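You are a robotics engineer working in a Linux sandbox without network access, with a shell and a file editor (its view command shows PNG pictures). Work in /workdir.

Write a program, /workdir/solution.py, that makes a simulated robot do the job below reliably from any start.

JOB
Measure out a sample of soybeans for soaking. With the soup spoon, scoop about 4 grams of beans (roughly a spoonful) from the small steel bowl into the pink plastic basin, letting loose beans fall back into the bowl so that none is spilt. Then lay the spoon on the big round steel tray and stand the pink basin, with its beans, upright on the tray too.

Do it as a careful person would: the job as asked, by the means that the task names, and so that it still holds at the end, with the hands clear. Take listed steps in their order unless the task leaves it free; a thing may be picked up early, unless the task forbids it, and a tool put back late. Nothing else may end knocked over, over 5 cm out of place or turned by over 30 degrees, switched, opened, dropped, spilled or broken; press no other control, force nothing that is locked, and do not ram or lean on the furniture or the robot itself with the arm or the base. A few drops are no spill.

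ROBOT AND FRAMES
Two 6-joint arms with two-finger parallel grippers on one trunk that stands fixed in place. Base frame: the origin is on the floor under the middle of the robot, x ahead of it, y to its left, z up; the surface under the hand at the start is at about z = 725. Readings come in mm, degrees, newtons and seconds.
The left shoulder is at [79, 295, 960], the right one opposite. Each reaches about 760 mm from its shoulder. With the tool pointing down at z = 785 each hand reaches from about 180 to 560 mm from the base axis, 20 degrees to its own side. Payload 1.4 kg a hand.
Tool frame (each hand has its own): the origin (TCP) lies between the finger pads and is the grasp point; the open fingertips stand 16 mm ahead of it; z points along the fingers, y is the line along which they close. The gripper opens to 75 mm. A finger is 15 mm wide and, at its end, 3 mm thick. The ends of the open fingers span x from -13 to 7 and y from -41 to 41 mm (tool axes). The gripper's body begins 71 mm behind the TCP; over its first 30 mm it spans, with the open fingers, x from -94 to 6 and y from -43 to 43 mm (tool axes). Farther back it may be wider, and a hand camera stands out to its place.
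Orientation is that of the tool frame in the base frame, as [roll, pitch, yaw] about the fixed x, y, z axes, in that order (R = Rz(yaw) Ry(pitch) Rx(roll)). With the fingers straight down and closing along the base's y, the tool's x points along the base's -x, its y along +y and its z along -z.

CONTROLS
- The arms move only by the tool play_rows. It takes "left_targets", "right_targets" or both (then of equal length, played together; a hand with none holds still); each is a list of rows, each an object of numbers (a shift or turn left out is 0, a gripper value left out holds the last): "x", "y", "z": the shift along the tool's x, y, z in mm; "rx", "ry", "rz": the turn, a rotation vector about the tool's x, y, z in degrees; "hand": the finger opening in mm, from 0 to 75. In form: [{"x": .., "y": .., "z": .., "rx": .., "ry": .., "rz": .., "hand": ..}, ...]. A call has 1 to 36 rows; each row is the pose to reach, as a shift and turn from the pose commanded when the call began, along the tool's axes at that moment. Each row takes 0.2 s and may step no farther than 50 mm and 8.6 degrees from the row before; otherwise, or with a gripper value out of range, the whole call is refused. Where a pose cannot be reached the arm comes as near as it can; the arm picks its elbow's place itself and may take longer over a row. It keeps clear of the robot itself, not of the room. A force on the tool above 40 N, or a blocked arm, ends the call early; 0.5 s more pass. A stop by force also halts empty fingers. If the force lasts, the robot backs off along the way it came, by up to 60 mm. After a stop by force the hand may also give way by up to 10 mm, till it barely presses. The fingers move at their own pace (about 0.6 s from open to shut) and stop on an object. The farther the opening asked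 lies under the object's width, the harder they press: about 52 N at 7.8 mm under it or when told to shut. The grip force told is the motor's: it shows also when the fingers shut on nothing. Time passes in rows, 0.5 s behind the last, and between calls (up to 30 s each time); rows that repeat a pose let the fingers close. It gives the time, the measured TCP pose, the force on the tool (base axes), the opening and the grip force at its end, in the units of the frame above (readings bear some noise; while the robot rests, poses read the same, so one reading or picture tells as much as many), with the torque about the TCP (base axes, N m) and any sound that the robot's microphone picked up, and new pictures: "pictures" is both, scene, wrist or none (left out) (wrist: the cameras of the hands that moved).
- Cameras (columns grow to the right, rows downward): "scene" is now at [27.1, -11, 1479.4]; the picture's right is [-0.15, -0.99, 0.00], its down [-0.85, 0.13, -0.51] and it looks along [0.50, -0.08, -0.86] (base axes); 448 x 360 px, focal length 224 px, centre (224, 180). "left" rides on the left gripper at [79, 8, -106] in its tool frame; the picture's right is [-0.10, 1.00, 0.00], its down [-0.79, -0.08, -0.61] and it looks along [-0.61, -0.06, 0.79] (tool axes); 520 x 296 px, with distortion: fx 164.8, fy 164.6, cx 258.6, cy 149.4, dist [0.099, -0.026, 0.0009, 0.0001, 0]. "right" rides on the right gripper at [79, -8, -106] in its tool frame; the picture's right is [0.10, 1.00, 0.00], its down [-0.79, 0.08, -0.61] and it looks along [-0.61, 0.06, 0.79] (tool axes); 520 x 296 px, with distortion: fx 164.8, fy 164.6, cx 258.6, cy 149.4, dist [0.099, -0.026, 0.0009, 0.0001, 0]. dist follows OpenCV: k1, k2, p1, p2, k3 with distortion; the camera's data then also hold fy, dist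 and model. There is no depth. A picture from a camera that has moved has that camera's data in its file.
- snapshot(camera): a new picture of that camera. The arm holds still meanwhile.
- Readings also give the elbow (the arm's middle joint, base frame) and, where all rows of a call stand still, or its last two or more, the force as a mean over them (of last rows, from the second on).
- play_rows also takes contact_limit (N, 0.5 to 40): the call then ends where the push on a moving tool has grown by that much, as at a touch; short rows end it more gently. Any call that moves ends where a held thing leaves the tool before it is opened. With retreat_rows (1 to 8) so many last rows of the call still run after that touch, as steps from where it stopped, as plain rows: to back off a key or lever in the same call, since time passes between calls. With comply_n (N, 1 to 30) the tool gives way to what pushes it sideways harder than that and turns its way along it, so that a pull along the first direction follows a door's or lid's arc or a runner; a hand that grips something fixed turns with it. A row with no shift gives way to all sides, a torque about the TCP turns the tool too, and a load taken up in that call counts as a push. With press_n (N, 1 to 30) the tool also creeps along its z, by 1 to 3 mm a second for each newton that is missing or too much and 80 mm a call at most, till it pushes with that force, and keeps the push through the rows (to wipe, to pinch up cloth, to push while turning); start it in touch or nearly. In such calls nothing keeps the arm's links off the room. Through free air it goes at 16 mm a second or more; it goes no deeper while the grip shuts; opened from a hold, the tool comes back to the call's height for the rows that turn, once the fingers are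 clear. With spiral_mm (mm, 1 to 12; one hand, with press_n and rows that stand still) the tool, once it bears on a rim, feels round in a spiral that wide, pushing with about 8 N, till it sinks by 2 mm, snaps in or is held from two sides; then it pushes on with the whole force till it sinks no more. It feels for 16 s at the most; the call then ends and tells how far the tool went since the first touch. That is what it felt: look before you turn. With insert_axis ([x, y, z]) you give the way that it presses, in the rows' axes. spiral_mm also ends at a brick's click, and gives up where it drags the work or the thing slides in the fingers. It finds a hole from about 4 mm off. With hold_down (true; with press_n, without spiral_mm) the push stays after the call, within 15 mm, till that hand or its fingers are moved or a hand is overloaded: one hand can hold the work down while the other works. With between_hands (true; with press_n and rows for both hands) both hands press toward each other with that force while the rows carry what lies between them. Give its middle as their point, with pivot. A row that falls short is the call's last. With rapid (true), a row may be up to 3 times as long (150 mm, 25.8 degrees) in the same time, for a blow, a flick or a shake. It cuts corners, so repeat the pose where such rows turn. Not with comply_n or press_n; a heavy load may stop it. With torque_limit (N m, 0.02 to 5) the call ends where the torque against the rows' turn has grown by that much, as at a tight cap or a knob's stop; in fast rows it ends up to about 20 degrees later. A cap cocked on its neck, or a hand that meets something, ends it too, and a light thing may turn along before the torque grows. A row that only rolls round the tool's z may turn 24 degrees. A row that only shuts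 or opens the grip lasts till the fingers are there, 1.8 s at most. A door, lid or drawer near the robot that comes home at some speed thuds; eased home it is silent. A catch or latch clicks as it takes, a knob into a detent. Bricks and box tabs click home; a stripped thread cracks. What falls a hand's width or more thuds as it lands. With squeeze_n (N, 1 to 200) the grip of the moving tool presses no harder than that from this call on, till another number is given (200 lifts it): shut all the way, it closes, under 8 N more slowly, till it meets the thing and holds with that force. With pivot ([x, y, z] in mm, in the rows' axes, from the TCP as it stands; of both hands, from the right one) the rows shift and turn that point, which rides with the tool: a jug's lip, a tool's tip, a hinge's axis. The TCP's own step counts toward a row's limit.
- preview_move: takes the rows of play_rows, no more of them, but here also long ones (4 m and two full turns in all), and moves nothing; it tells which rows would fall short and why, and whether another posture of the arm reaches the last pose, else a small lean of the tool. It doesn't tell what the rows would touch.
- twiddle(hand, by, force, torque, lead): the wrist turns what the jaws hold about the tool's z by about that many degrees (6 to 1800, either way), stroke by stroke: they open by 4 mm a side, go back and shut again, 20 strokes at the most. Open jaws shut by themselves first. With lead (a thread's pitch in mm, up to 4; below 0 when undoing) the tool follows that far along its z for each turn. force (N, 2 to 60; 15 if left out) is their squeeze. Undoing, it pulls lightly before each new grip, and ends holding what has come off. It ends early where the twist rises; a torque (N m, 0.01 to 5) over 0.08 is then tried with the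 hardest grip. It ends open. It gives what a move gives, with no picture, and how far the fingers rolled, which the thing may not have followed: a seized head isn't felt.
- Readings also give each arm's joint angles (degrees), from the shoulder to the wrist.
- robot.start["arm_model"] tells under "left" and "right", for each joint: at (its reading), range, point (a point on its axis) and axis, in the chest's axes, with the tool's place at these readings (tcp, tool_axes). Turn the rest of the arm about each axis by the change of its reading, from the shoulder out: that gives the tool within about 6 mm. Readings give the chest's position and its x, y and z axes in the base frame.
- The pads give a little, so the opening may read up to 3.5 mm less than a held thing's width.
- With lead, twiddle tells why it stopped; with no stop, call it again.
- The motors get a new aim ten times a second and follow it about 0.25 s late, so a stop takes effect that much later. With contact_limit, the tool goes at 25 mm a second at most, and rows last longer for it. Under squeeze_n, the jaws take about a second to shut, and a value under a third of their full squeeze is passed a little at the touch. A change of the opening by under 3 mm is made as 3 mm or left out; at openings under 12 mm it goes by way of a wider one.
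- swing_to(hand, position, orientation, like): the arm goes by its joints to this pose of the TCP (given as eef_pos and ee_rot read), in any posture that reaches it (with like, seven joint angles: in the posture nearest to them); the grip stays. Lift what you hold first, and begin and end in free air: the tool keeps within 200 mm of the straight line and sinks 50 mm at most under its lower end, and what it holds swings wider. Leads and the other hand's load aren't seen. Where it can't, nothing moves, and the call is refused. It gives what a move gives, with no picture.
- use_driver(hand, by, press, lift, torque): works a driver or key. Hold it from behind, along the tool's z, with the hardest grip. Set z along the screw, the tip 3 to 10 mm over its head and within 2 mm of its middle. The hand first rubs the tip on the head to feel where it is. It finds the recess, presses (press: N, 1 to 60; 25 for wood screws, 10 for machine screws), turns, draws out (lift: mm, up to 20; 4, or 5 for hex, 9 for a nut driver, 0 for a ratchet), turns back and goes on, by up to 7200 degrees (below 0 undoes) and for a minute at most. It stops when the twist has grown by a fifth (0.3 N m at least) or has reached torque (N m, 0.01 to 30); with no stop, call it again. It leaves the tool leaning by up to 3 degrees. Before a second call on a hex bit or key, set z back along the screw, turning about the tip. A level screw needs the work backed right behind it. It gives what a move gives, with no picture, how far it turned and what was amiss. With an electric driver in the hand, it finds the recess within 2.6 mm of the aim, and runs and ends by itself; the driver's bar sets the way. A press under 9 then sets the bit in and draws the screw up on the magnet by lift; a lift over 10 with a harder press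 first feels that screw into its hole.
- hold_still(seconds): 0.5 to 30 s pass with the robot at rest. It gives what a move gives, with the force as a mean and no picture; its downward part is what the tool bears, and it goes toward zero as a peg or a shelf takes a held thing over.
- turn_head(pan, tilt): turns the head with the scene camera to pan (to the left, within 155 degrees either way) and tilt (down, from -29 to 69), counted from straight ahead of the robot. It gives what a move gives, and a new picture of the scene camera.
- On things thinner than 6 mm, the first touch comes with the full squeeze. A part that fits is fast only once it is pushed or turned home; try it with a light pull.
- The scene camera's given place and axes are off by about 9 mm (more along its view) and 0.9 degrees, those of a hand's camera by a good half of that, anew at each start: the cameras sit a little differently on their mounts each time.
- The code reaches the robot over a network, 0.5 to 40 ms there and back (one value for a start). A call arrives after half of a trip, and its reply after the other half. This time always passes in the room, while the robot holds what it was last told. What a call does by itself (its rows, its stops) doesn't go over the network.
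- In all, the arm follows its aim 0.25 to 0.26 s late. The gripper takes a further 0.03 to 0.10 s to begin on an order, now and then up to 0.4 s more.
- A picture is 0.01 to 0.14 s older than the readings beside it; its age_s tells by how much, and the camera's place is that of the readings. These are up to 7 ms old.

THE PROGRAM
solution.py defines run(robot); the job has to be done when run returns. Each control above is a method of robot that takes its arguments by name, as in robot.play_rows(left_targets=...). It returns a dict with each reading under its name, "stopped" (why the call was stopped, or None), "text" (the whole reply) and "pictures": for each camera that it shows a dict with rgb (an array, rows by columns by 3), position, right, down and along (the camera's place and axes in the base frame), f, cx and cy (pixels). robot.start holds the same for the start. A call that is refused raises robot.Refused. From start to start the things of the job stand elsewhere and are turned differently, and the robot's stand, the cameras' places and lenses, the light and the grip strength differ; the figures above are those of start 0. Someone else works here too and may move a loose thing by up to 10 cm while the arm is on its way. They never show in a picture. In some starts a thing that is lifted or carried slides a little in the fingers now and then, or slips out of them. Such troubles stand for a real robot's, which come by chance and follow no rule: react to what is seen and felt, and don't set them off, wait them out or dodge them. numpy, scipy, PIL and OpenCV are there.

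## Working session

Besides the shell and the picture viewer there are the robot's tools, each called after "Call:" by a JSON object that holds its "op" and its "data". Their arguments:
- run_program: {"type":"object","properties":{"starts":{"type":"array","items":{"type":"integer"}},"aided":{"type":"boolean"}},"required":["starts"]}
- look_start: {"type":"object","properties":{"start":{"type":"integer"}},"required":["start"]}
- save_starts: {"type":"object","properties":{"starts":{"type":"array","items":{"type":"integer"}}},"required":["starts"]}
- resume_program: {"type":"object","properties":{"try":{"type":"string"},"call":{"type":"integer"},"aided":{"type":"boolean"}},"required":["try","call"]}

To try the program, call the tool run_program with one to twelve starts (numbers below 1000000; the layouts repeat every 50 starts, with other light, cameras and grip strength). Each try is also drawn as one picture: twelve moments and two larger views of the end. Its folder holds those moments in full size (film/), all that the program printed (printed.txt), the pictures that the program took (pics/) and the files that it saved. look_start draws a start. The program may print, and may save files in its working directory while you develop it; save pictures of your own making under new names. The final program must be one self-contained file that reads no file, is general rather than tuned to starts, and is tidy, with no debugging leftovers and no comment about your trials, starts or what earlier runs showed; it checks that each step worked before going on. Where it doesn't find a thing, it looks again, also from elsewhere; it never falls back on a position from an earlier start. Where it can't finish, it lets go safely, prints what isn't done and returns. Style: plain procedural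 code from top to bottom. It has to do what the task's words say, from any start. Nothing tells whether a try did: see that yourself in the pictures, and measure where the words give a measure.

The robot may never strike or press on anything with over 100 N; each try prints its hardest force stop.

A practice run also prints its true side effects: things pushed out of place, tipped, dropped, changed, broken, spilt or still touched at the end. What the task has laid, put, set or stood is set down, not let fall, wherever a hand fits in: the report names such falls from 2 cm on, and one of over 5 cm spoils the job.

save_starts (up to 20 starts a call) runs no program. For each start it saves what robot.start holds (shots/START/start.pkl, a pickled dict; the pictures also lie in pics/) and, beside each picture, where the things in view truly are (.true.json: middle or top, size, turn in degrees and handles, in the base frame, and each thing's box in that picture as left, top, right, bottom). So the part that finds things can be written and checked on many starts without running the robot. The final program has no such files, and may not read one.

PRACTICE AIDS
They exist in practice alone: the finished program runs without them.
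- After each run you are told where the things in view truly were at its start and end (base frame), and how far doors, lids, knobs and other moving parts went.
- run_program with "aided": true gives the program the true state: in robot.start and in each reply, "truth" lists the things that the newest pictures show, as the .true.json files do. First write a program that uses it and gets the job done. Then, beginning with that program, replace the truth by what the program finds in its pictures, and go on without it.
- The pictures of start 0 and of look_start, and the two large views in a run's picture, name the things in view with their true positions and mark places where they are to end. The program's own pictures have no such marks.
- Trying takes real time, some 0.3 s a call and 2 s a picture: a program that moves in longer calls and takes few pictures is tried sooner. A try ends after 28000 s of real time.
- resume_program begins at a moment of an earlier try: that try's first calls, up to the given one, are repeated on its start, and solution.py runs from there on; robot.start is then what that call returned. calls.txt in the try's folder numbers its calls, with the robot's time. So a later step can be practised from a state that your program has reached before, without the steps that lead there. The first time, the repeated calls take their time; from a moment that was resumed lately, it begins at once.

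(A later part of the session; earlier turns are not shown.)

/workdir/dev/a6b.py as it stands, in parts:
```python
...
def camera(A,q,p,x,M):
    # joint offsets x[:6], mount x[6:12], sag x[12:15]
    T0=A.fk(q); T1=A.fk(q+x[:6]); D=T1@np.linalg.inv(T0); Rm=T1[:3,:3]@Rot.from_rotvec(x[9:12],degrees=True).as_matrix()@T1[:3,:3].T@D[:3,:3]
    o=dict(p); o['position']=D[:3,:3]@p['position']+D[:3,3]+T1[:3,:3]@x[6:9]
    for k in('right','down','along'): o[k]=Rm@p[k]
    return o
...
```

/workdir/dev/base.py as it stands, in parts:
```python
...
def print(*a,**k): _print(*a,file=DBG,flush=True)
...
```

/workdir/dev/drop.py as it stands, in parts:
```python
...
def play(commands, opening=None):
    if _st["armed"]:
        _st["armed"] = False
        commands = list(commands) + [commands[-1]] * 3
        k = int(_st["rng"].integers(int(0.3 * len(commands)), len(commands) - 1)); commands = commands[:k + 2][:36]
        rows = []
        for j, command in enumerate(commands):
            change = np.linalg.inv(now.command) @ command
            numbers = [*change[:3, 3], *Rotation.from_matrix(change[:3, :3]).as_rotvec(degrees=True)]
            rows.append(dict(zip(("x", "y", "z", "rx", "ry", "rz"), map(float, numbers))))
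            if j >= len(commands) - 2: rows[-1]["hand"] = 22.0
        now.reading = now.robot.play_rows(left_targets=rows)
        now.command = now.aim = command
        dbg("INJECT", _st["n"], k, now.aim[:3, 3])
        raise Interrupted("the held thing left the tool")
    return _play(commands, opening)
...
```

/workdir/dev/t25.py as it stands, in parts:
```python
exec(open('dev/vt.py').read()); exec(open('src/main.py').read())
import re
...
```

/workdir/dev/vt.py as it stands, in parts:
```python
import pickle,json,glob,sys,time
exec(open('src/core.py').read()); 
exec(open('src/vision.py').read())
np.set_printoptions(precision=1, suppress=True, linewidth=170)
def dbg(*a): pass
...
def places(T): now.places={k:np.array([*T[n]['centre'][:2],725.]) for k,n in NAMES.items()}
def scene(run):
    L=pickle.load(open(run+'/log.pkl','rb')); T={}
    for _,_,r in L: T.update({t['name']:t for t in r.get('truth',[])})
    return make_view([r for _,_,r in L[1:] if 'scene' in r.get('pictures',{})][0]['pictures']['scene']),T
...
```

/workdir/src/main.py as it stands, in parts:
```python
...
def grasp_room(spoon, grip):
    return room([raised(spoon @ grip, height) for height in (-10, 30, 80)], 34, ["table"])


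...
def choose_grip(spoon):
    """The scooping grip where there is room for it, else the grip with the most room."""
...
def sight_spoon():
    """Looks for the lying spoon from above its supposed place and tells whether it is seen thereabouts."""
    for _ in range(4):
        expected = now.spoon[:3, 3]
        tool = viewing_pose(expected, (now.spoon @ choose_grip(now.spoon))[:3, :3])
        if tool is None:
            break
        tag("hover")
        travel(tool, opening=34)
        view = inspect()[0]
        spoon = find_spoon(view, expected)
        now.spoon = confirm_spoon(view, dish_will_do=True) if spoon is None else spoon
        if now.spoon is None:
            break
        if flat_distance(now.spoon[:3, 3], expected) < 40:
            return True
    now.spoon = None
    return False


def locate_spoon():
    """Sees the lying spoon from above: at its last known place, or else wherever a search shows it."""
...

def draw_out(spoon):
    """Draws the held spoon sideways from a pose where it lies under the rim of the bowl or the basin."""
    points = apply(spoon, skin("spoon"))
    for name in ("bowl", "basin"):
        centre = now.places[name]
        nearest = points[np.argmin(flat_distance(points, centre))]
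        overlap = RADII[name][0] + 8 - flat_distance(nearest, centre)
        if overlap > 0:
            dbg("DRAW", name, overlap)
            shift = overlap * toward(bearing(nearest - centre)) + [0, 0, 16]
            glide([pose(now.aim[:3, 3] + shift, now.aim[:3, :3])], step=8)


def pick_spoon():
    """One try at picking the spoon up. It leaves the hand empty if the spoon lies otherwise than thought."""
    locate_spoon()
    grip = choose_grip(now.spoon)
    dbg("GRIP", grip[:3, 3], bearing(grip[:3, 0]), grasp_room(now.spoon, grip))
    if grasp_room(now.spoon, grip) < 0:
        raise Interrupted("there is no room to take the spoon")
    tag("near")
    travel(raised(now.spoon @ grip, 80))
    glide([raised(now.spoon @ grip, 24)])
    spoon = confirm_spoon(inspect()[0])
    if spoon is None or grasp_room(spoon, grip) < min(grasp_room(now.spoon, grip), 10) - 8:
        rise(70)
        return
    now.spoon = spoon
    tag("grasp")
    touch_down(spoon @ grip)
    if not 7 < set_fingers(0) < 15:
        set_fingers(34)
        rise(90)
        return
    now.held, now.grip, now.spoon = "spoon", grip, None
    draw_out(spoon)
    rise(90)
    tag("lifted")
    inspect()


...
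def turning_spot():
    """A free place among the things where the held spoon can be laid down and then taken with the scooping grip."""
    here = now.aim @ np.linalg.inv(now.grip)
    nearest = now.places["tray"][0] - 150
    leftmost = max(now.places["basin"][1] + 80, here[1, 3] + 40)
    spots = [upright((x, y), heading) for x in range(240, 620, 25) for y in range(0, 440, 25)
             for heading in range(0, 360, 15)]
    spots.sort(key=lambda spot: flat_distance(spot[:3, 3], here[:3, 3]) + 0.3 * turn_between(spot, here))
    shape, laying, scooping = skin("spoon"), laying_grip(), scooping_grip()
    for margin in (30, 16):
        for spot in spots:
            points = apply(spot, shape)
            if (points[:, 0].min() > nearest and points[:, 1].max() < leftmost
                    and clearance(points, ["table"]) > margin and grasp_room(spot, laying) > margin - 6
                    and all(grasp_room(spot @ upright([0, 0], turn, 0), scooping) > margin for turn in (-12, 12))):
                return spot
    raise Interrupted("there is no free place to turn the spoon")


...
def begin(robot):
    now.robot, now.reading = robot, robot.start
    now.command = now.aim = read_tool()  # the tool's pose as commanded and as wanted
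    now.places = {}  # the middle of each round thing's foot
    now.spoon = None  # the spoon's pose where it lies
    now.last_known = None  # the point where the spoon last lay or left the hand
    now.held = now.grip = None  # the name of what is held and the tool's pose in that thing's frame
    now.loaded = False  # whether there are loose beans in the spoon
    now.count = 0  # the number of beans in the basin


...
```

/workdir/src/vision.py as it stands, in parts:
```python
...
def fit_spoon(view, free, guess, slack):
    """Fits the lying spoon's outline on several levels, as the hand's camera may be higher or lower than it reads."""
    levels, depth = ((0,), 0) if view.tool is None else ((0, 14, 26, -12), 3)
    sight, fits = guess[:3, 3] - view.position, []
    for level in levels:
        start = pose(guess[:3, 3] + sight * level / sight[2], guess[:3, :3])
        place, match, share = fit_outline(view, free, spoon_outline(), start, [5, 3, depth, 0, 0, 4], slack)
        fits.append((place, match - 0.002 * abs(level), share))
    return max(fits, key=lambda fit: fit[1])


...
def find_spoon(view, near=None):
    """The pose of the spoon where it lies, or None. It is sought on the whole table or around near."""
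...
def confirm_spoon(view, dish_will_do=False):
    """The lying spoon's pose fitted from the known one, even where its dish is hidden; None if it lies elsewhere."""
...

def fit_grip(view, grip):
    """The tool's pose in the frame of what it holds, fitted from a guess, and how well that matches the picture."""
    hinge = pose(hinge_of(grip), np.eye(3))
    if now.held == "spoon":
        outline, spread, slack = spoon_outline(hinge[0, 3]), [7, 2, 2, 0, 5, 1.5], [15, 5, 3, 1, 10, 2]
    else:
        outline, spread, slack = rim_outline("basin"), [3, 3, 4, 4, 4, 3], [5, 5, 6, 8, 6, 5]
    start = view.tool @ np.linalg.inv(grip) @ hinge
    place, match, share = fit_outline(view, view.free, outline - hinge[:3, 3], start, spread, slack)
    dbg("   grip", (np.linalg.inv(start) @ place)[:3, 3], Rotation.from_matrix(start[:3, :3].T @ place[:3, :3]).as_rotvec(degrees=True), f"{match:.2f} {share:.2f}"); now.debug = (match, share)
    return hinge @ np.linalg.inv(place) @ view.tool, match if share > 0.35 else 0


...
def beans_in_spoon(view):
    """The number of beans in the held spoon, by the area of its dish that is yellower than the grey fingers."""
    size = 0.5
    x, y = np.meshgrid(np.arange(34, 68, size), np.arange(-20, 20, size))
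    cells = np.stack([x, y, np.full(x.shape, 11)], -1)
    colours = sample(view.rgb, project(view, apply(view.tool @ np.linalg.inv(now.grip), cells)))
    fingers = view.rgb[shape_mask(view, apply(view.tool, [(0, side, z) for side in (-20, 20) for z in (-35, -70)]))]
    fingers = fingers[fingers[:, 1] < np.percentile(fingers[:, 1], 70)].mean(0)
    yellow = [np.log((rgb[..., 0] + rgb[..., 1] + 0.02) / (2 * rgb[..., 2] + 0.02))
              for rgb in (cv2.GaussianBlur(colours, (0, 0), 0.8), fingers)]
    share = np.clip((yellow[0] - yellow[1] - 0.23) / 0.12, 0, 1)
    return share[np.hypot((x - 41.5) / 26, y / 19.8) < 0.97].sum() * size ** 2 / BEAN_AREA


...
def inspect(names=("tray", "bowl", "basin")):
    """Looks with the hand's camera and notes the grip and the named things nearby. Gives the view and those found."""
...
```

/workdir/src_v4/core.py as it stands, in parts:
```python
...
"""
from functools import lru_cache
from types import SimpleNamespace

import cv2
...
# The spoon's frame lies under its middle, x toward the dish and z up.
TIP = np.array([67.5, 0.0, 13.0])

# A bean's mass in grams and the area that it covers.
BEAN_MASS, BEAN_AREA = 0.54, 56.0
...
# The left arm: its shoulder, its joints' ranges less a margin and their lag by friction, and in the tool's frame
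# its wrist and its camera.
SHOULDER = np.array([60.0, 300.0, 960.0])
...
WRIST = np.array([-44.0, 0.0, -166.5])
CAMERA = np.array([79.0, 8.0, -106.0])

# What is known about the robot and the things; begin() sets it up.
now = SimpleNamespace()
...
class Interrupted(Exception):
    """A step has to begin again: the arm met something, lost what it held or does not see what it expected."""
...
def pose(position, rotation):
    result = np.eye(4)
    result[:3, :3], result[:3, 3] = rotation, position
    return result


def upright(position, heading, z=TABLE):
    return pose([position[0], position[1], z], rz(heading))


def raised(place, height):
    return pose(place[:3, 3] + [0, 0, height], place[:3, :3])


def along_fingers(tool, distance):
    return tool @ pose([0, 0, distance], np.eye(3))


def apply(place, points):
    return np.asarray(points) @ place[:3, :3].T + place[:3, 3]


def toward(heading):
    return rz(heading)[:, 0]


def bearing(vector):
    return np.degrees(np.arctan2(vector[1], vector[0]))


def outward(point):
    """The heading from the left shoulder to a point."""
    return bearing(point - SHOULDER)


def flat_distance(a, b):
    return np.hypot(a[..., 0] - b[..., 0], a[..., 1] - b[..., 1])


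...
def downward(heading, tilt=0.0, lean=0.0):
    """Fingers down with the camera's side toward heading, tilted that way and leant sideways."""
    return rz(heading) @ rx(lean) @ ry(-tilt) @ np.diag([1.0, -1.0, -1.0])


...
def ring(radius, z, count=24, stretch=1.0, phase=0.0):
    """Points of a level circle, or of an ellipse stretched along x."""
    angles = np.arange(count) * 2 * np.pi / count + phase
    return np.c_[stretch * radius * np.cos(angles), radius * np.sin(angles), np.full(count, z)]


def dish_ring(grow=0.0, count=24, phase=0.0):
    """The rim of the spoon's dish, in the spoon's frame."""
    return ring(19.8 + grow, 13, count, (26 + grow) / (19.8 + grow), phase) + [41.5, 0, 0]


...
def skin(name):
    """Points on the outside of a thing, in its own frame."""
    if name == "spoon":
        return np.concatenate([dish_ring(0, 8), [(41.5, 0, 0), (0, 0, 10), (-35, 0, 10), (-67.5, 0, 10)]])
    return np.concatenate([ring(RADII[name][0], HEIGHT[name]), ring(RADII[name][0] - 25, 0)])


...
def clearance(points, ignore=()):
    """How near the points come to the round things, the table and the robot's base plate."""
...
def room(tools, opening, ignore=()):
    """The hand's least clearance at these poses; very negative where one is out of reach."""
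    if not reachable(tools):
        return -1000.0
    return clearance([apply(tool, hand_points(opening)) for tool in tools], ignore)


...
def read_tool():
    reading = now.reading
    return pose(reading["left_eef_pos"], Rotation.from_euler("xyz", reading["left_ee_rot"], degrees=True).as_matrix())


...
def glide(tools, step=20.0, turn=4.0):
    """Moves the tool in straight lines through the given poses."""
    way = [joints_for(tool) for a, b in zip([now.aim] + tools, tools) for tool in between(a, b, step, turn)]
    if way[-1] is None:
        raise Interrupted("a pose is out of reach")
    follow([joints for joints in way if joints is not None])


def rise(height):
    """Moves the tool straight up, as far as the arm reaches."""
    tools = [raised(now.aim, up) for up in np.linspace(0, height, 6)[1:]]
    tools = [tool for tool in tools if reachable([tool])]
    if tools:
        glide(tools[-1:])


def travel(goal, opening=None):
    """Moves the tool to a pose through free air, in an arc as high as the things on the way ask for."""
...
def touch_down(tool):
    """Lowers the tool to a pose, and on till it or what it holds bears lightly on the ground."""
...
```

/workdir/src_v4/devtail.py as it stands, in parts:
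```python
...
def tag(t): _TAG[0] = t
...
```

View /workdir/dev/m0.png

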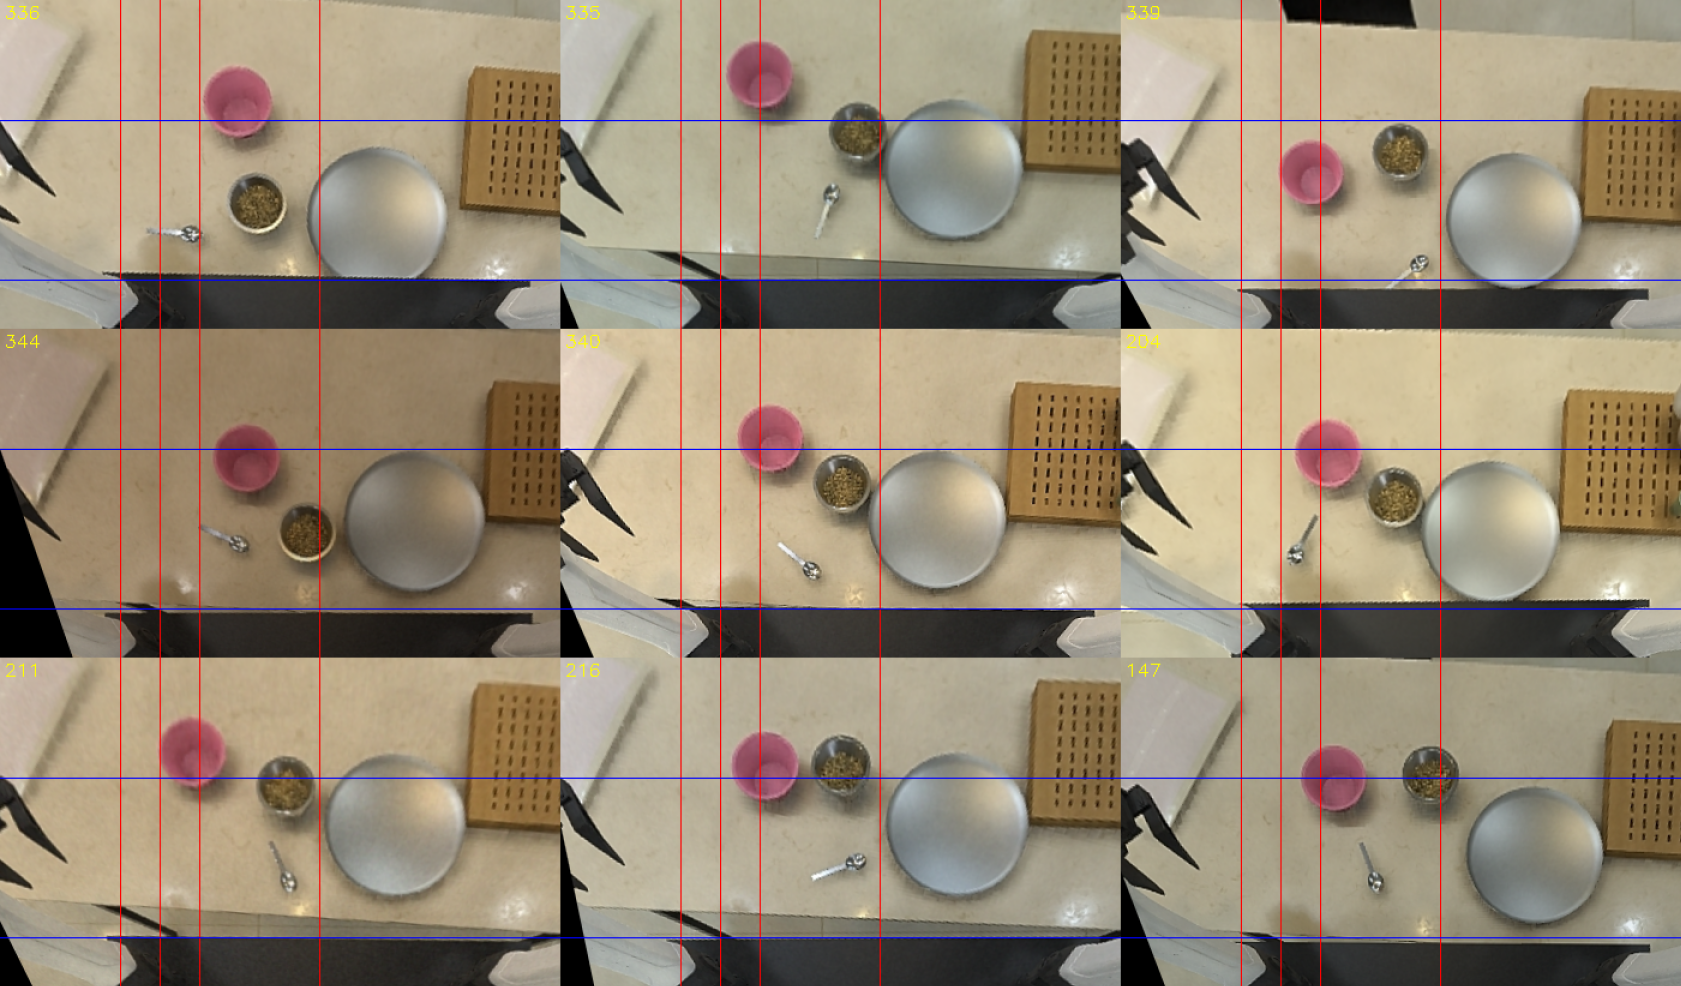

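```bash
cd /workdir; python3 - <<'EOF'
p='src/core.py'; s=open(p).read()
s=s.replace('''TIP = np.array([67.5, 0.0, 13.0])
''','''TIP = np.array([67.5, 0.0, 13.0])
DISH = np.array([41.5, 0.0, 0.0])
''')
s=s.replace('''# its wrist and its camera.''','''# its wrist, its camera and the end of its shut fingers.''')
s=s.replace('''CAMERA = np.array([79.0, 8.0, -106.0])
''','''CAMERA = np.array([79.0, 8.0, -106.0])
FINGERTIP = np.array([-2.0, 0.0, 16.0])
''')
s=s.replace('''def raised(place, height):
    return pose(place[:3, 3] + [0, 0, height], place[:3, :3])
''','''def shifted(place, shift):
    return pose(place[:3, 3] + shift, place[:3, :3])


def raised(place, height):
    return shifted(place, [0, 0, height])
''')
s=s.replace("(26 + grow) / (19.8 + grow), phase) + [41.5, 0, 0]","(26 + grow) / (19.8 + grow), phase) + DISH")
s=s.replace("[(41.5, 0, 0), (0, 0, 10)","[DISH, (0, 0, 10)")
open(p,'w').write(s)

p='src/vision.py'; s=open(p).read()
s=s.replace("np.hypot((x - 41.5) / 26","np.hypot((x - DISH[0]) / 26")
s=s.replace('''def fit_grip(view, grip):''','''def spoon_nearby(view):
    """The lying spoon's pose in a view of its supposed place, or None."""
    spoon = find_spoon(view, now.spoon[:3, 3])
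    return confirm_spoon(view, dish_will_do=True) if spoon is None else spoon


def fit_grip(view, grip):''')
s=s.replace("start = pose(guess[:3, 3] + sight * level / sight[2], guess[:3, :3])","start = shifted(guess, sight * level / sight[2])")
open(p,'w').write(s)

p='src/main.py'; s=open(p).read()
s=s.replace('''        view = inspect()[0]
        spoon = find_spoon(view, expected)
        now.spoon = confirm_spoon(view, dish_will_do=True) if spoon is None else spoon
''','''        now.spoon = spoon_nearby(inspect()[0])
''')
s=s.replace('''            shift = overlap * toward(bearing(nearest - centre)) + [0, 0, 16]
            glide([pose(now.aim[:3, 3] + shift, now.aim[:3, :3])], step=8)
''','''            glide([shifted(now.aim, overlap * toward(bearing(nearest - centre)) + [0, 0, 16])], step=8)
''')
s=s.replace('''def draw_out(spoon):''','''def on_open_table(spoon):
    """Whether a spoon at this pose lies before the arm and no nearer to the table's edge than the tray does."""
    points = apply(spoon, skin("spoon"))
    return points[:, 0].min() > now.places["tray"][0] - 150 and points[:, 1].max() < SHOULDER[1] + 150


def fingers_in_dish(rotation):
    return pose(apply(now.spoon, DISH) - rotation @ FINGERTIP, rotation)


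def plan_slide():
    """How to slide the lying spoon into the open: the least room on the way, the hand's rotation and the shift."""
    points, parts = apply(now.spoon, skin("spoon")), np.linspace(0.2, 1, 5)
    least = min(clearance(points, ["table"]) - 2, 3)
    shifts = []
    for shift in np.concatenate([ring(distance, 0) for distance in (60, 100, 140)]):
        goal = shifted(now.spoon, shift)
        if on_open_table(goal) and clearance([points + part * shift for part in parts], ["table"]) > least:
            shifts.append((min(grasp_room(goal, choose_grip(goal)), 30), shift))
    hands = []
    for turn, tilt, lean in product(range(60, 301, 15), (0, 20, -20, 40, -40), (0, 15, -15, 30, -30)):
        tool = fingers_in_dish(downward(outward(now.spoon[:3, 3]) + turn, tilt, lean))
        way = [raised(tool, -8), raised(tool, 20), along_fingers(tool, -45), along_fingers(tool, -80)]
        hands.append((min(room(way, 0, ["table"]), 25) - 0.05 * (abs(tilt) + abs(lean)), tool))
    plans = [(-1000, None, None)]
    for hand_room, tool in sorted(hands, key=lambda hand: -hand[0])[:16]:
        for goal_room, shift in shifts:
            if min(hand_room, goal_room - 5) > plans[-1][0]:
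                way = [shifted(tool, part * shift) for part in parts] + [raised(shifted(tool, shift), 70)]
                plan = (min(hand_room, goal_room - 5, room(way, 0, ["table"])), tool[:3, :3], shift)
                plans.append(max(plans[-1], plan, key=lambda plan: plan[0]))
    dbg("SLIDE", f"{plans[-1][0]:.1f}", plans[-1][2])
    return plans[-1]


def slide_spoon(rotation, shift):
    """Slides the lying spoon over the table with the shut fingertips in its dish."""
    tag("slide")
    travel(along_fingers(fingers_in_dish(rotation), -80), opening=0)
    spoon = spoon_nearby(inspect()[0])
    if spoon is not None:
        moved, now.spoon = flat_distance(apply(spoon, DISH), apply(now.spoon, DISH)), spoon
        if moved > 30:
            return
    glide([along_fingers(fingers_in_dish(rotation), -45)])
    touch_down(fingers_in_dish(rotation))
    glide([shifted(now.aim, shift)], step=10)
    now.spoon, now.misses = shifted(now.spoon, shift), 0
    rise(80)


def draw_out(spoon):''')
s=s.replace('''    """One try at picking the spoon up. It leaves the hand empty if the spoon lies otherwise than thought."""
    locate_spoon()
    grip = choose_grip(now.spoon)
    dbg("GRIP", grip[:3, 3], bearing(grip[:3, 0]), grasp_room(now.spoon, grip))
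    if grasp_room(now.spoon, grip) < 0:
        raise Interrupted("there is no room to take the spoon")
''','''    """One try at picking the spoon up. It leaves the hand empty if the spoon lies otherwise than thought.

    Where the spoon is hard to get at, the try only slides it to a better place.
    """
    locate_spoon()
    grip = choose_grip(now.spoon)
    dbg("GRIP", grip[:3, 3], bearing(grip[:3, 0]), grasp_room(now.spoon, grip))
    now.misses += 1
    if grasp_room(now.spoon, grip) < 10 or now.misses > 3:
        slide_room, rotation, shift = plan_slide()
        if slide_room > np.clip(grasp_room(now.spoon, grip), -3, 5):
            slide_spoon(rotation, shift)
            return
    if grasp_room(now.spoon, grip) < 0:
        raise Interrupted("there is no room to take the spoon")
''')
s=s.replace('''    now.held, now.grip, now.spoon = "spoon", grip, None
    draw_out''','''    now.held, now.grip, now.spoon, now.misses = "spoon", grip, None, 0
    draw_out''')
s=s.replace('''    nearest = now.places["tray"][0] - 150
    leftmost = max(now.places["basin"][1] + 80, here[1, 3] + 40)
''','')
s=s.replace('''            points = apply(spot, shape)
            if (points[:, 0].min() > nearest and points[:, 1].max() < leftmost
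                    and clearance(points, ["table"]) > margin and grasp_room(spot, laying) > margin - 6
''','''            if (on_open_table(spot) and clearance(apply(spot, shape), ["table"]) > margin
                    and grasp_room(spot, laying) > margin - 6
''')
s=s.replace('''    now.held = now.grip = None  #''','''    now.misses = 0  # the number of tries at picking it up where it lies
    now.held = now.grip = None  #''')
open(p,'w').write(s)
p='src/core.py'; s=open(p).read()
s=s.replace("from functools import lru_cache\n","from functools import lru_cache\nfrom itertools import product\n")
open(p,'w').write(s)
p='dev/drop.py'; s=open(p).read()
s=s.replace('''        now.command = now.aim = command
''','''        now.command = now.aim = read_tool() if now.reading["stopped"] else command
''')
open(p,'w').write(s)
EOF
cat > dev/t43.py <<'EOF'
exec(open('dev/vt.py').read()); exec(open('src/main.py').read())
now.held=None
for run in sorted(glob.glob('runs/034_*')):
    v,T=scene(run); places(T); s=T['soup spoon']; now.spoon=upright(s['centre'],s['yaw']-90)
    t0=time.time(); r,R,sh=plan_slide()
    print(run[-3:],f'grasp {grasp_room(now.spoon,choose_grip(now.spoon)):.0f} slide {r:.1f}',sh,None if R is None else R[:,2]*10,f'{time.time()-t0:.1f}s')
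EOF
python3 -W ignore dev/t43.py
```

```text
331 grasp 0 slide 23.5 [-58.   15.5   0. ] [ 4.7 -1.7 -8.7] 0.9s
335 grasp -9 slide 25.0 [-60.   0.   0.] [  0.   0. -10.] 0.4s
336 grasp 82 slide 24.2 [-15.5 -58.    0. ] [-2.6 -0.1 -9.7] 0.2s
337 grasp -7 slide 25.0 [-60.   0.   0.] [  0.   0. -10.] 0.7s
339 grasp -20 slide 24.9 [-100.    0.    0.] [  0.   0. -10.] 0.4s
340 grasp -20 slide 7.6 [-70.  121.2   0. ] [ 4.8  1.4 -8.7] 0.2s
341 grasp 21 slide 25.0 [-15.5  58.    0. ] [  0.   0. -10.] 0.5s
343 grasp -7 slide 23.5 [-52.  30.   0.] [ 2.8 -4.2 -8.7] 0.5s
344 grasp 3 slide 25.0 [-52.  30.   0.] [  0.   0. -10.] 0.7s
345 grasp -12 slide 24.0 [-42.4  42.4   0. ] [ 1.4 -3.1 -9.4] 0.7s
```

```bash
cd /workdir; sed -i 's/now.misses > 3/now.misses > 2/' src/main.py; sh dev/build.sh dev/drop.py; python3 -c "compile(open('solution.py').read(),'s','exec')"; cat > dev/dsum.sh <<'EOF'
for d in "$@"; do echo "== $d $(tail -1 $d/printed.txt | sed 's/.*(//' | cut -c1-70)"; awk '/^INJECT/{printf "| drop%s ", $2} /^TAKEN/{printf "OK "} /^GRIP/{printf "g%.0f ", $NF} /^SLIDE/{printf "slide%s ", $2} /^DRAW/{printf "draw "} /^SPOT/{printf "relay "} /^RECOVER/{if($0!~/^RECOVER the held/) printf "<%s> ", substr($0,9,60)} END{print ""}' $d/dbg.txt | cut -c1-700; done
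EOF
```

```text
(no output)
```

Call:
{"op": "run_program", "data": {"starts": [331,335,337,339,340,341,343,344,345,349], "aided": true}}

```text
start 331: the program ran to its end; ended at 522 s after 363 calls; force stops 0; side effects: none; picture: runs/035_start331/film.png
truly, at the start (base frame, mm): soup spoon middle [269.0, 145.0, 731.0], turned 98.0 degrees; steel bowl middle [470.0, 50.0, 755.0], turned 90.0 degrees; plastic basin middle [592.0, 250.0, 751.0], turned -163.0 degrees; round tray middle [410.0, -178.0, 735.0], turned 90.0 degrees
truly, at the end (base frame, mm): soup spoon middle [421.0, 353.0, 729.0], turned -15.0 degrees; steel bowl middle [470.0, 50.0, 755.0], turned 90.0 degrees; plastic basin middle [592.0, 250.0, 751.0], turned -163.0 degrees; round tray middle [410.0, -178.0, 735.0], turned 90.0 degrees; tea cup middle [452.0, -619.0, 781.0], turned 90.0 degrees; tea cup middle [458.0, -695.0, 781.0], turned 90.0 degrees; tea tray middle [565.0, -550.0, 742.0], turned 87.0 degrees; tea cup middle [523.0, -698.0, 781.0], turned 90.0 degrees
Not done: measuring out the beans, laying the spoon on the tray, standing the basin on the tray, checking the tray (end of the drop test).

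start 335: the program ran to its end; ended at 527 s after 371 calls; force stops 0; side effects: spoon was dropped, not set down; picture: runs/035_start335/film.png
truly, at the start (base frame, mm): soup spoon middle [361.0, 135.0, 731.0], turned 69.0 degrees; steel bowl middle [520.0, 50.0, 755.0], turned 90.0 degrees; plastic basin middle [662.0, 280.0, 751.0], turned 130.0 degrees; round tray middle [460.0, -178.0, 735.0], turned 90.0 degrees
truly, at the end (base frame, mm): soup spoon middle [491.0, 372.0, 731.0], turned 163.0 degrees; steel bowl middle [520.0, 50.0, 755.0], turned 90.0 degrees; plastic basin middle [662.0, 280.0, 751.0], turned 130.0 degrees; round tray middle [460.0, -178.0, 735.0], turned 90.0 degrees; tea cup middle [501.0, -619.0, 781.0], turned 90.0 degrees; tea cup middle [508.0, -695.0, 781.0], turned 90.0 degrees
Not done: measuring out the beans, laying the spoon on the tray, standing the basin on the tray, checking the tray (end of the drop test).

start 337: the program ran to its end; ended at 388 s after 246 calls; force stops 0; side effects: none; picture: runs/035_start337/film.png
truly, at the start (base frame, mm): soup spoon middle [369.0, 290.0, 731.0], turned 132.0 degrees; steel bowl middle [470.0, 50.0, 755.0], turned 90.0 degrees; plastic basin middle [627.0, 242.0, 751.0], turned 165.0 degrees; round tray middle [410.0, -178.0, 735.0], turned 90.0 degrees
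truly, at the end (base frame, mm): soup spoon middle [469.0, 326.0, 731.0], turned 166.0 degrees; steel bowl middle [470.0, 50.0, 755.0], turned 90.0 degrees; plastic basin middle [627.0, 242.0, 751.0], turned 165.0 degrees; round tray middle [410.0, -178.0, 735.0], turned 90.0 degrees; tea cup middle [451.0, -619.0, 781.0], turned 90.0 degrees; tea cup middle [458.0, -695.0, 781.0], turned 90.0 degrees; tea tray middle [565.0, -550.0, 742.0], turned 87.0 degrees; tea cup middle [522.0, -698.0, 781.0], turned 90.0 degrees
Not done: measuring out the beans, laying the spoon on the tray, standing the basin on the tray, checking the tray (end of the drop test).

start 339: the program ran to its end; ended at 295 s after 213 calls; force stops 0; side effects: none; picture: runs/035_start339/film.png
truly, at the start (base frame, mm): soup spoon middle [226.0, 93.0, 731.0], turned 37.0 degrees; steel bowl middle [504.0, 99.0, 755.0], turned -113.0 degrees; plastic basin middle [461.0, 315.0, 751.0], turned -83.0 degrees; round tray middle [360.0, -178.0, 735.0], turned 90.0 degrees
truly, at the end (base frame, mm): soup spoon middle [312.0, 373.0, 731.0], turned -179.0 degrees; steel bowl middle [504.0, 99.0, 755.0], turned -113.0 degrees; plastic basin middle [466.0, 406.0, 751.0], turned -84.0 degrees; round tray middle [360.0, -178.0, 735.0], turned 90.0 degrees; tea cup middle [401.0, -619.0, 781.0], turned 90.0 degrees; tea cup middle [408.0, -695.0, 781.0], turned 90.0 degrees; tea tray middle [515.0, -550.0, 742.0], turned 87.0 degrees; tea cup middle [472.0, -698.0, 781.0], turned 90.0 degrees; teapot lid middle [568.0, -666.0, 888.0], turned -120.0 degrees; teapot middle [569.0, -663.0, 818.0], turned -120.0 degrees
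Not done: measuring out the beans, laying the spoon on the tray, standing the basin on the tray, checking the tray (end of the drop test).

start 340: the program ran to its end; ended at 366 s after 266 calls; force stops 0; side effects: none; picture: runs/035_start340/film.png
truly, at the start (base frame, mm): soup spoon middle [313.0, 213.0, 731.0], turned -39.0 degrees; steel bowl middle [470.0, 100.0, 755.0], turned 90.0 degrees; plastic basin middle [582.0, 271.0, 751.0], turned -38.0 degrees; round tray middle [410.0, -128.0, 735.0], turned 90.0 degrees
truly, at the end (base frame, mm): soup spoon middle [414.0, 301.0, 731.0], turned -14.0 degrees; steel bowl middle [470.0, 100.0, 755.0], turned 90.0 degrees; plastic basin middle [591.0, 274.0, 751.0], turned -46.0 degrees; round tray middle [410.0, -128.0, 735.0], turned 90.0 degrees; tea cup middle [452.0, -569.0, 781.0], turned 90.0 degrees; tea cup middle [458.0, -645.0, 781.0], turned 90.0 degrees; tea cup middle [523.0, -648.0, 781.0], turned 90.0 degrees; tea tray middle [565.0, -500.0, 742.0], turned 87.0 degrees; teapot lid middle [618.0, -616.0, 888.0], turned -120.0 degrees
Not done: measuring out the beans, laying the spoon on the tray, standing the basin on the tray, checking the tray (end of the drop test).

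start 341: the program ran to its end; ended at 537 s after 377 calls; force stops 1, the hardest at 40 N; side effects: none; picture: runs/035_start341/film.png
truly, at the start (base frame, mm): soup spoon middle [267.0, 366.0, 731.0], turned 44.0 degrees; steel bowl middle [420.0, 50.0, 755.0], turned 90.0 degrees; plastic basin middle [529.0, 267.0, 751.0], turned 10.0 degrees; round tray middle [360.0, -178.0, 735.0], turned 90.0 degrees
truly, at the end (base frame, mm): soup spoon middle [395.0, 295.0, 731.0], turned 153.0 degrees; steel bowl middle [395.0, 30.0, 755.0], turned 91.0 degrees; plastic basin middle [532.0, 269.0, 751.0], turned 12.0 degrees; round tray middle [360.0, -178.0, 735.0], turned 90.0 degrees; tea cup middle [401.0, -619.0, 781.0], turned 90.0 degrees; tea cup middle [408.0, -695.0, 781.0], turned 90.0 degrees; tea tray middle [515.0, -550.0, 742.0], turned 87.0 degrees; tea cup middle [472.0, -698.0, 781.0], turned 90.0 degrees; teapot lid middle [568.0, -666.0, 888.0], turned -120.0 degrees; teapot middle [569.0, -663.0, 818.0], turned -120.0 degrees
Not done: measuring out the beans, laying the spoon on the tray, standing the basin on the tray, checking the tray (end of the drop test).

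start 343: the program ran to its end; ended at 350 s after 257 calls; force stops 0; side effects: none; picture: runs/035_start343/film.png
truly, at the start (base frame, mm): soup spoon middle [282.0, 217.0, 731.0], turned 59.0 degrees; steel bowl middle [470.0, 100.0, 755.0], turned 90.0 degrees; plastic basin middle [592.0, 303.0, 751.0], turned -91.0 degrees; round tray middle [410.0, -128.0, 735.0], turned 90.0 degrees
truly, at the end (base frame, mm): soup spoon middle [418.0, 322.0, 731.0], turned -16.0 degrees; steel bowl middle [470.0, 100.0, 755.0], turned 90.0 degrees; plastic basin middle [592.0, 303.0, 751.0], turned -91.0 degrees; round tray middle [410.0, -128.0, 735.0], turned 90.0 degrees; tea cup middle [452.0, -569.0, 781.0], turned 90.0 degrees; tea cup middle [458.0, -645.0, 781.0], turned 90.0 degrees; tea cup middle [523.0, -648.0, 781.0], turned 90.0 degrees; tea tray middle [565.0, -500.0, 742.0], turned 87.0 degrees; teapot lid middle [618.0, -616.0, 888.0], turned -120.0 degrees
Not done: measuring out the beans, laying the spoon on the tray, standing the basin on the tray, checking the tray (end of the drop test).

start 344: the program ran to its end; ended at 445 s after 309 calls; force stops 0; side effects: none; picture: runs/035_start344/film.png
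truly, at the start (base frame, mm): soup spoon middle [376.0, 235.0, 731.0], turned -25.0 degrees; steel bowl middle [363.0, 29.0, 755.0], turned 91.0 degrees; plastic basin middle [538.0, 168.0, 751.0], turned -77.0 degrees; round tray middle [410.0, -228.0, 735.0], turned 90.0 degrees
truly, at the end (base frame, mm): soup spoon middle [393.0, 251.0, 731.0], turned -28.0 degrees; steel bowl middle [363.0, 29.0, 755.0], turned 91.0 degrees; plastic basin middle [537.0, 168.0, 751.0], turned -77.0 degrees; round tray middle [410.0, -228.0, 735.0], turned 90.0 degrees; tea cup middle [451.0, -669.0, 781.0], turned 90.0 degrees; tea cup middle [458.0, -745.0, 781.0], turned 90.0 degrees; tea tray middle [565.0, -600.0, 742.0], turned 87.0 degrees
Not done: measuring out the beans, laying the spoon on the tray, standing the basin on the tray, checking the tray (end of the drop test).

start 345: the program ran to its end; ended at 430 s after 273 calls; force stops 0; side effects: spoon was dropped, not set down; picture: runs/035_start345/film.png
truly, at the start (base frame, mm): soup spoon middle [308.0, 322.0, 731.0], turned 80.0 degrees; steel bowl middle [420.0, 50.0, 755.0], turned 90.0 degrees; plastic basin middle [561.0, 248.0, 751.0], turned 50.0 degrees; round tray middle [360.0, -178.0, 735.0], turned 90.0 degrees
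truly, at the end (base frame, mm): soup spoon middle [474.0, 270.0, 731.0], turned 169.0 degrees; steel bowl middle [420.0, 50.0, 755.0], turned 90.0 degrees; plastic basin middle [569.0, 252.0, 751.0], turned 49.0 degrees; round tray middle [360.0, -178.0, 735.0], turned 90.0 degrees; tea cup middle [401.0, -619.0, 781.0], turned 90.0 degrees; tea cup middle [408.0, -695.0, 781.0], turned 90.0 degrees; tea tray middle [515.0, -550.0, 742.0], turned 87.0 degrees; tea cup middle [472.0, -698.0, 781.0], turned 90.0 degrees; teapot lid middle [568.0, -666.0, 888.0], turned -120.0 degrees; teapot middle [569.0, -663.0, 818.0], turned -120.0 degrees
Not done: measuring out the beans, laying the spoon on the tray, standing the basin on the tray, checking the tray (the held thing left the tool).

start 349: the program ran to its end; ended at 435 s after 286 calls; force stops 0; side effects: none; picture: runs/035_start349/film.png
truly, at the start (base frame, mm): soup spoon middle [347.0, 214.0, 731.0], turned -68.0 degrees; steel bowl middle [470.0, 50.0, 755.0], turned 90.0 degrees; plastic basin middle [549.0, 225.0, 751.0], turned 79.0 degrees; round tray middle [410.0, -178.0, 735.0], turned 90.0 degrees
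truly, at the end (base frame, mm): soup spoon middle [435.0, 297.0, 731.0], turned 164.0 degrees; steel bowl middle [470.0, 50.0, 755.0], turned 90.0 degrees; plastic basin middle [607.0, 167.0, 751.0], turned 79.0 degrees; round tray middle [410.0, -178.0, 735.0], turned 90.0 degrees; tea cup middle [451.0, -619.0, 781.0], turned 90.0 degrees; tea cup middle [458.0, -695.0, 781.0], turned 90.0 degrees; tea tray middle [565.0, -550.0, 742.0], turned 87.0 degrees; tea cup middle [522.0, -698.0, 781.0], turned 90.0 degrees
Not done: measuring out the beans, laying the spoon on the tray, standing the basin on the tray, checking the tray (end of the drop test).
```

```bash
cd /workdir; sh dev/dsum.sh runs/035_*; grep -h "tilt" runs/035_*/dbg.txt | grep -o "'tilt': [0-9]*" | sort | uniq -c
```

```text
== runs/035_start331 end of the drop test).
g32 g34 relay g61 <the spoon has swung in the fingers> relay g114 OK | drop1 g-11 slide25.0 g30 relay g61 <the spoon has swung in the fingers> relay g123 OK | drop2 g12 draw relay g48 OK | drop3 g-20 slide24.0 g24 relay g55 <stopped in row 5 (left hand): the held thing left the tool; > g52 OK | drop4 g33 <stopped in row 6 (left hand): the held thing left the tool; > g60 <stopped in row 5 (left hand): the held thing left the tool; > g54 OK | drop5 g8 slide24.1 g18 relay g48 OK 
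== runs/035_start335 end of the drop test).
g38 g67 relay g111 OK | drop1 g13 relay g22 OK | drop2 g13 draw relay g43 <the spoon has swung in the fingers> relay g111 OK | drop3 g10 slide16.2 <a pose is out of reach> g15 g14 slide24.2 g27 <stopped in row 5 (left hand): the held thing left the tool; > g30 relay g110 OK | drop4 g-8 slide13.4 g24 <stopped in row 5 (left hand): the held thing left the tool; > g25 relay g21 <the spoon has swung in the fingers> <stopped in row 7 (left hand): the held thing left the tool; > g157 OK | drop5 g44 relay g48 OK 
== runs/035_start337 end of the drop test).
g44 OK | drop1 g8 slide20.4 <a pose is out of reach> g11 draw relay g36 OK | drop2 g-19 slide19.7 g8 slide25.0 g32 relay g42 OK | drop3 g10 OK | drop4 g3 slide24.0 g30 relay g76 OK | drop5 g-5 slide25.0 g25 relay g45 OK 
== runs/035_start339 end of the drop test).
g11 g23 g34 slide25.0 g34 relay g38 OK | drop1 g-25 slide24.2 g33 relay g54 OK | drop2 g31 draw OK | drop3 g40 OK | drop4 g19 draw OK | drop5 g6 slide24.2 g30 OK 
== runs/035_start340 end of the drop test).
g69 OK | drop1 g34 g36 relay g58 OK | drop2 g-11 slide25.0 g33 relay g56 OK | drop3 g-11 slide25.0 g31 relay g57 OK | drop4 g5 slide25.0 g27 relay g48 OK | drop5 g3 slide25.0 g24 relay g56 OK 
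== runs/035_start341 end of the drop test).
g48 g23 relay g66 OK | drop1 g37 g17 draw relay g59 OK | drop2 g9 slide8.9 <stopped in row 7 (left hand): the force on the tool passed i> g19 draw relay g64 OK | drop3 g12 g6 slide25.0 g1 slide25.0 g29 relay g44 OK | drop4 g5 slide22.2 g-27 slide17.4 g3 slide9.5 g39 g32 slide1.7 g34 slide2.9 draw relay g33 g33 g35 slide25.0 g61 OK | drop5 g15 draw relay g53 OK 
== runs/035_start343 end of the drop test).
g34 relay g77 OK | drop1 g46 relay g32 OK | drop2 g-14 slide23.5 g31 relay g40 OK | drop3 g8 slide25.0 g45 relay g53 OK | drop4 g17 relay g51 OK | drop5 g19 relay g52 OK 
== runs/035_start344 end of the drop test).
g51 OK | drop1 g-11 slide25.0 g22 relay g42 <the spoon has swung in the fingers> relay g121 <the spoon has swung in the fingers> relay g123 OK | drop2 g-25 slide20.3 g55 relay g58 <the spoon has swung in the fingers> relay g119 OK | drop3 g40 OK | drop4 g-11 slide3.4 g8 slide-15.8 <stopped in row 5 (left hand): the held thing left the tool; > g8 slide-2.1 relay g22 OK | drop5 g29 relay g54 OK 
== runs/035_start345 the held thing left the tool).
g52 g34 <stopped in row 5 (left hand): the held thing left the tool; > g54 relay g39 OK | drop1 g112 OK | drop2 g5 slide25.0 g18 relay g56 OK | drop3 g-3 slide-10.1 <there is no room to take the spoon> g-10 slide-10.5 <there is no room to take the spoon> g-1 slide-8.0 <there is no room to take the spoon> g-11 slide-10.3 <there is no room to take the spoon> g-0 slide-8.1 <there is no room to take the spoon> g-11 slide-9.2 <there is no room to take the spoon> g0 slide-9.0 g-9 slide-8.7 <there is no room to take the spoon> g-20 slide12.2 g13 g18 g19 slide-10.9 draw <stopped in row 5 (left hand): the held thing left the tool; > g17 draw relay g48 OK | drop4 
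== runs/035_start349 end of the drop test).
g35 relay g78 OK | drop1 g-4 slide25.0 g40 relay g81 OK | drop2 g5 slide25.0 g26 relay g86 OK | drop3 g21 draw relay g73 OK | drop4 g2 slide24.2 g39 relay g74 OK | drop5 g7 slide25.0 g30 relay g38 OK 
     58 'tilt': 0
      1 'tilt': 162
      6 'tilt': 174
      1 'tilt': 25
      1 'tilt': 69
      1 'tilt': 70
      3 'tilt': 73
      1 'tilt': 78
```

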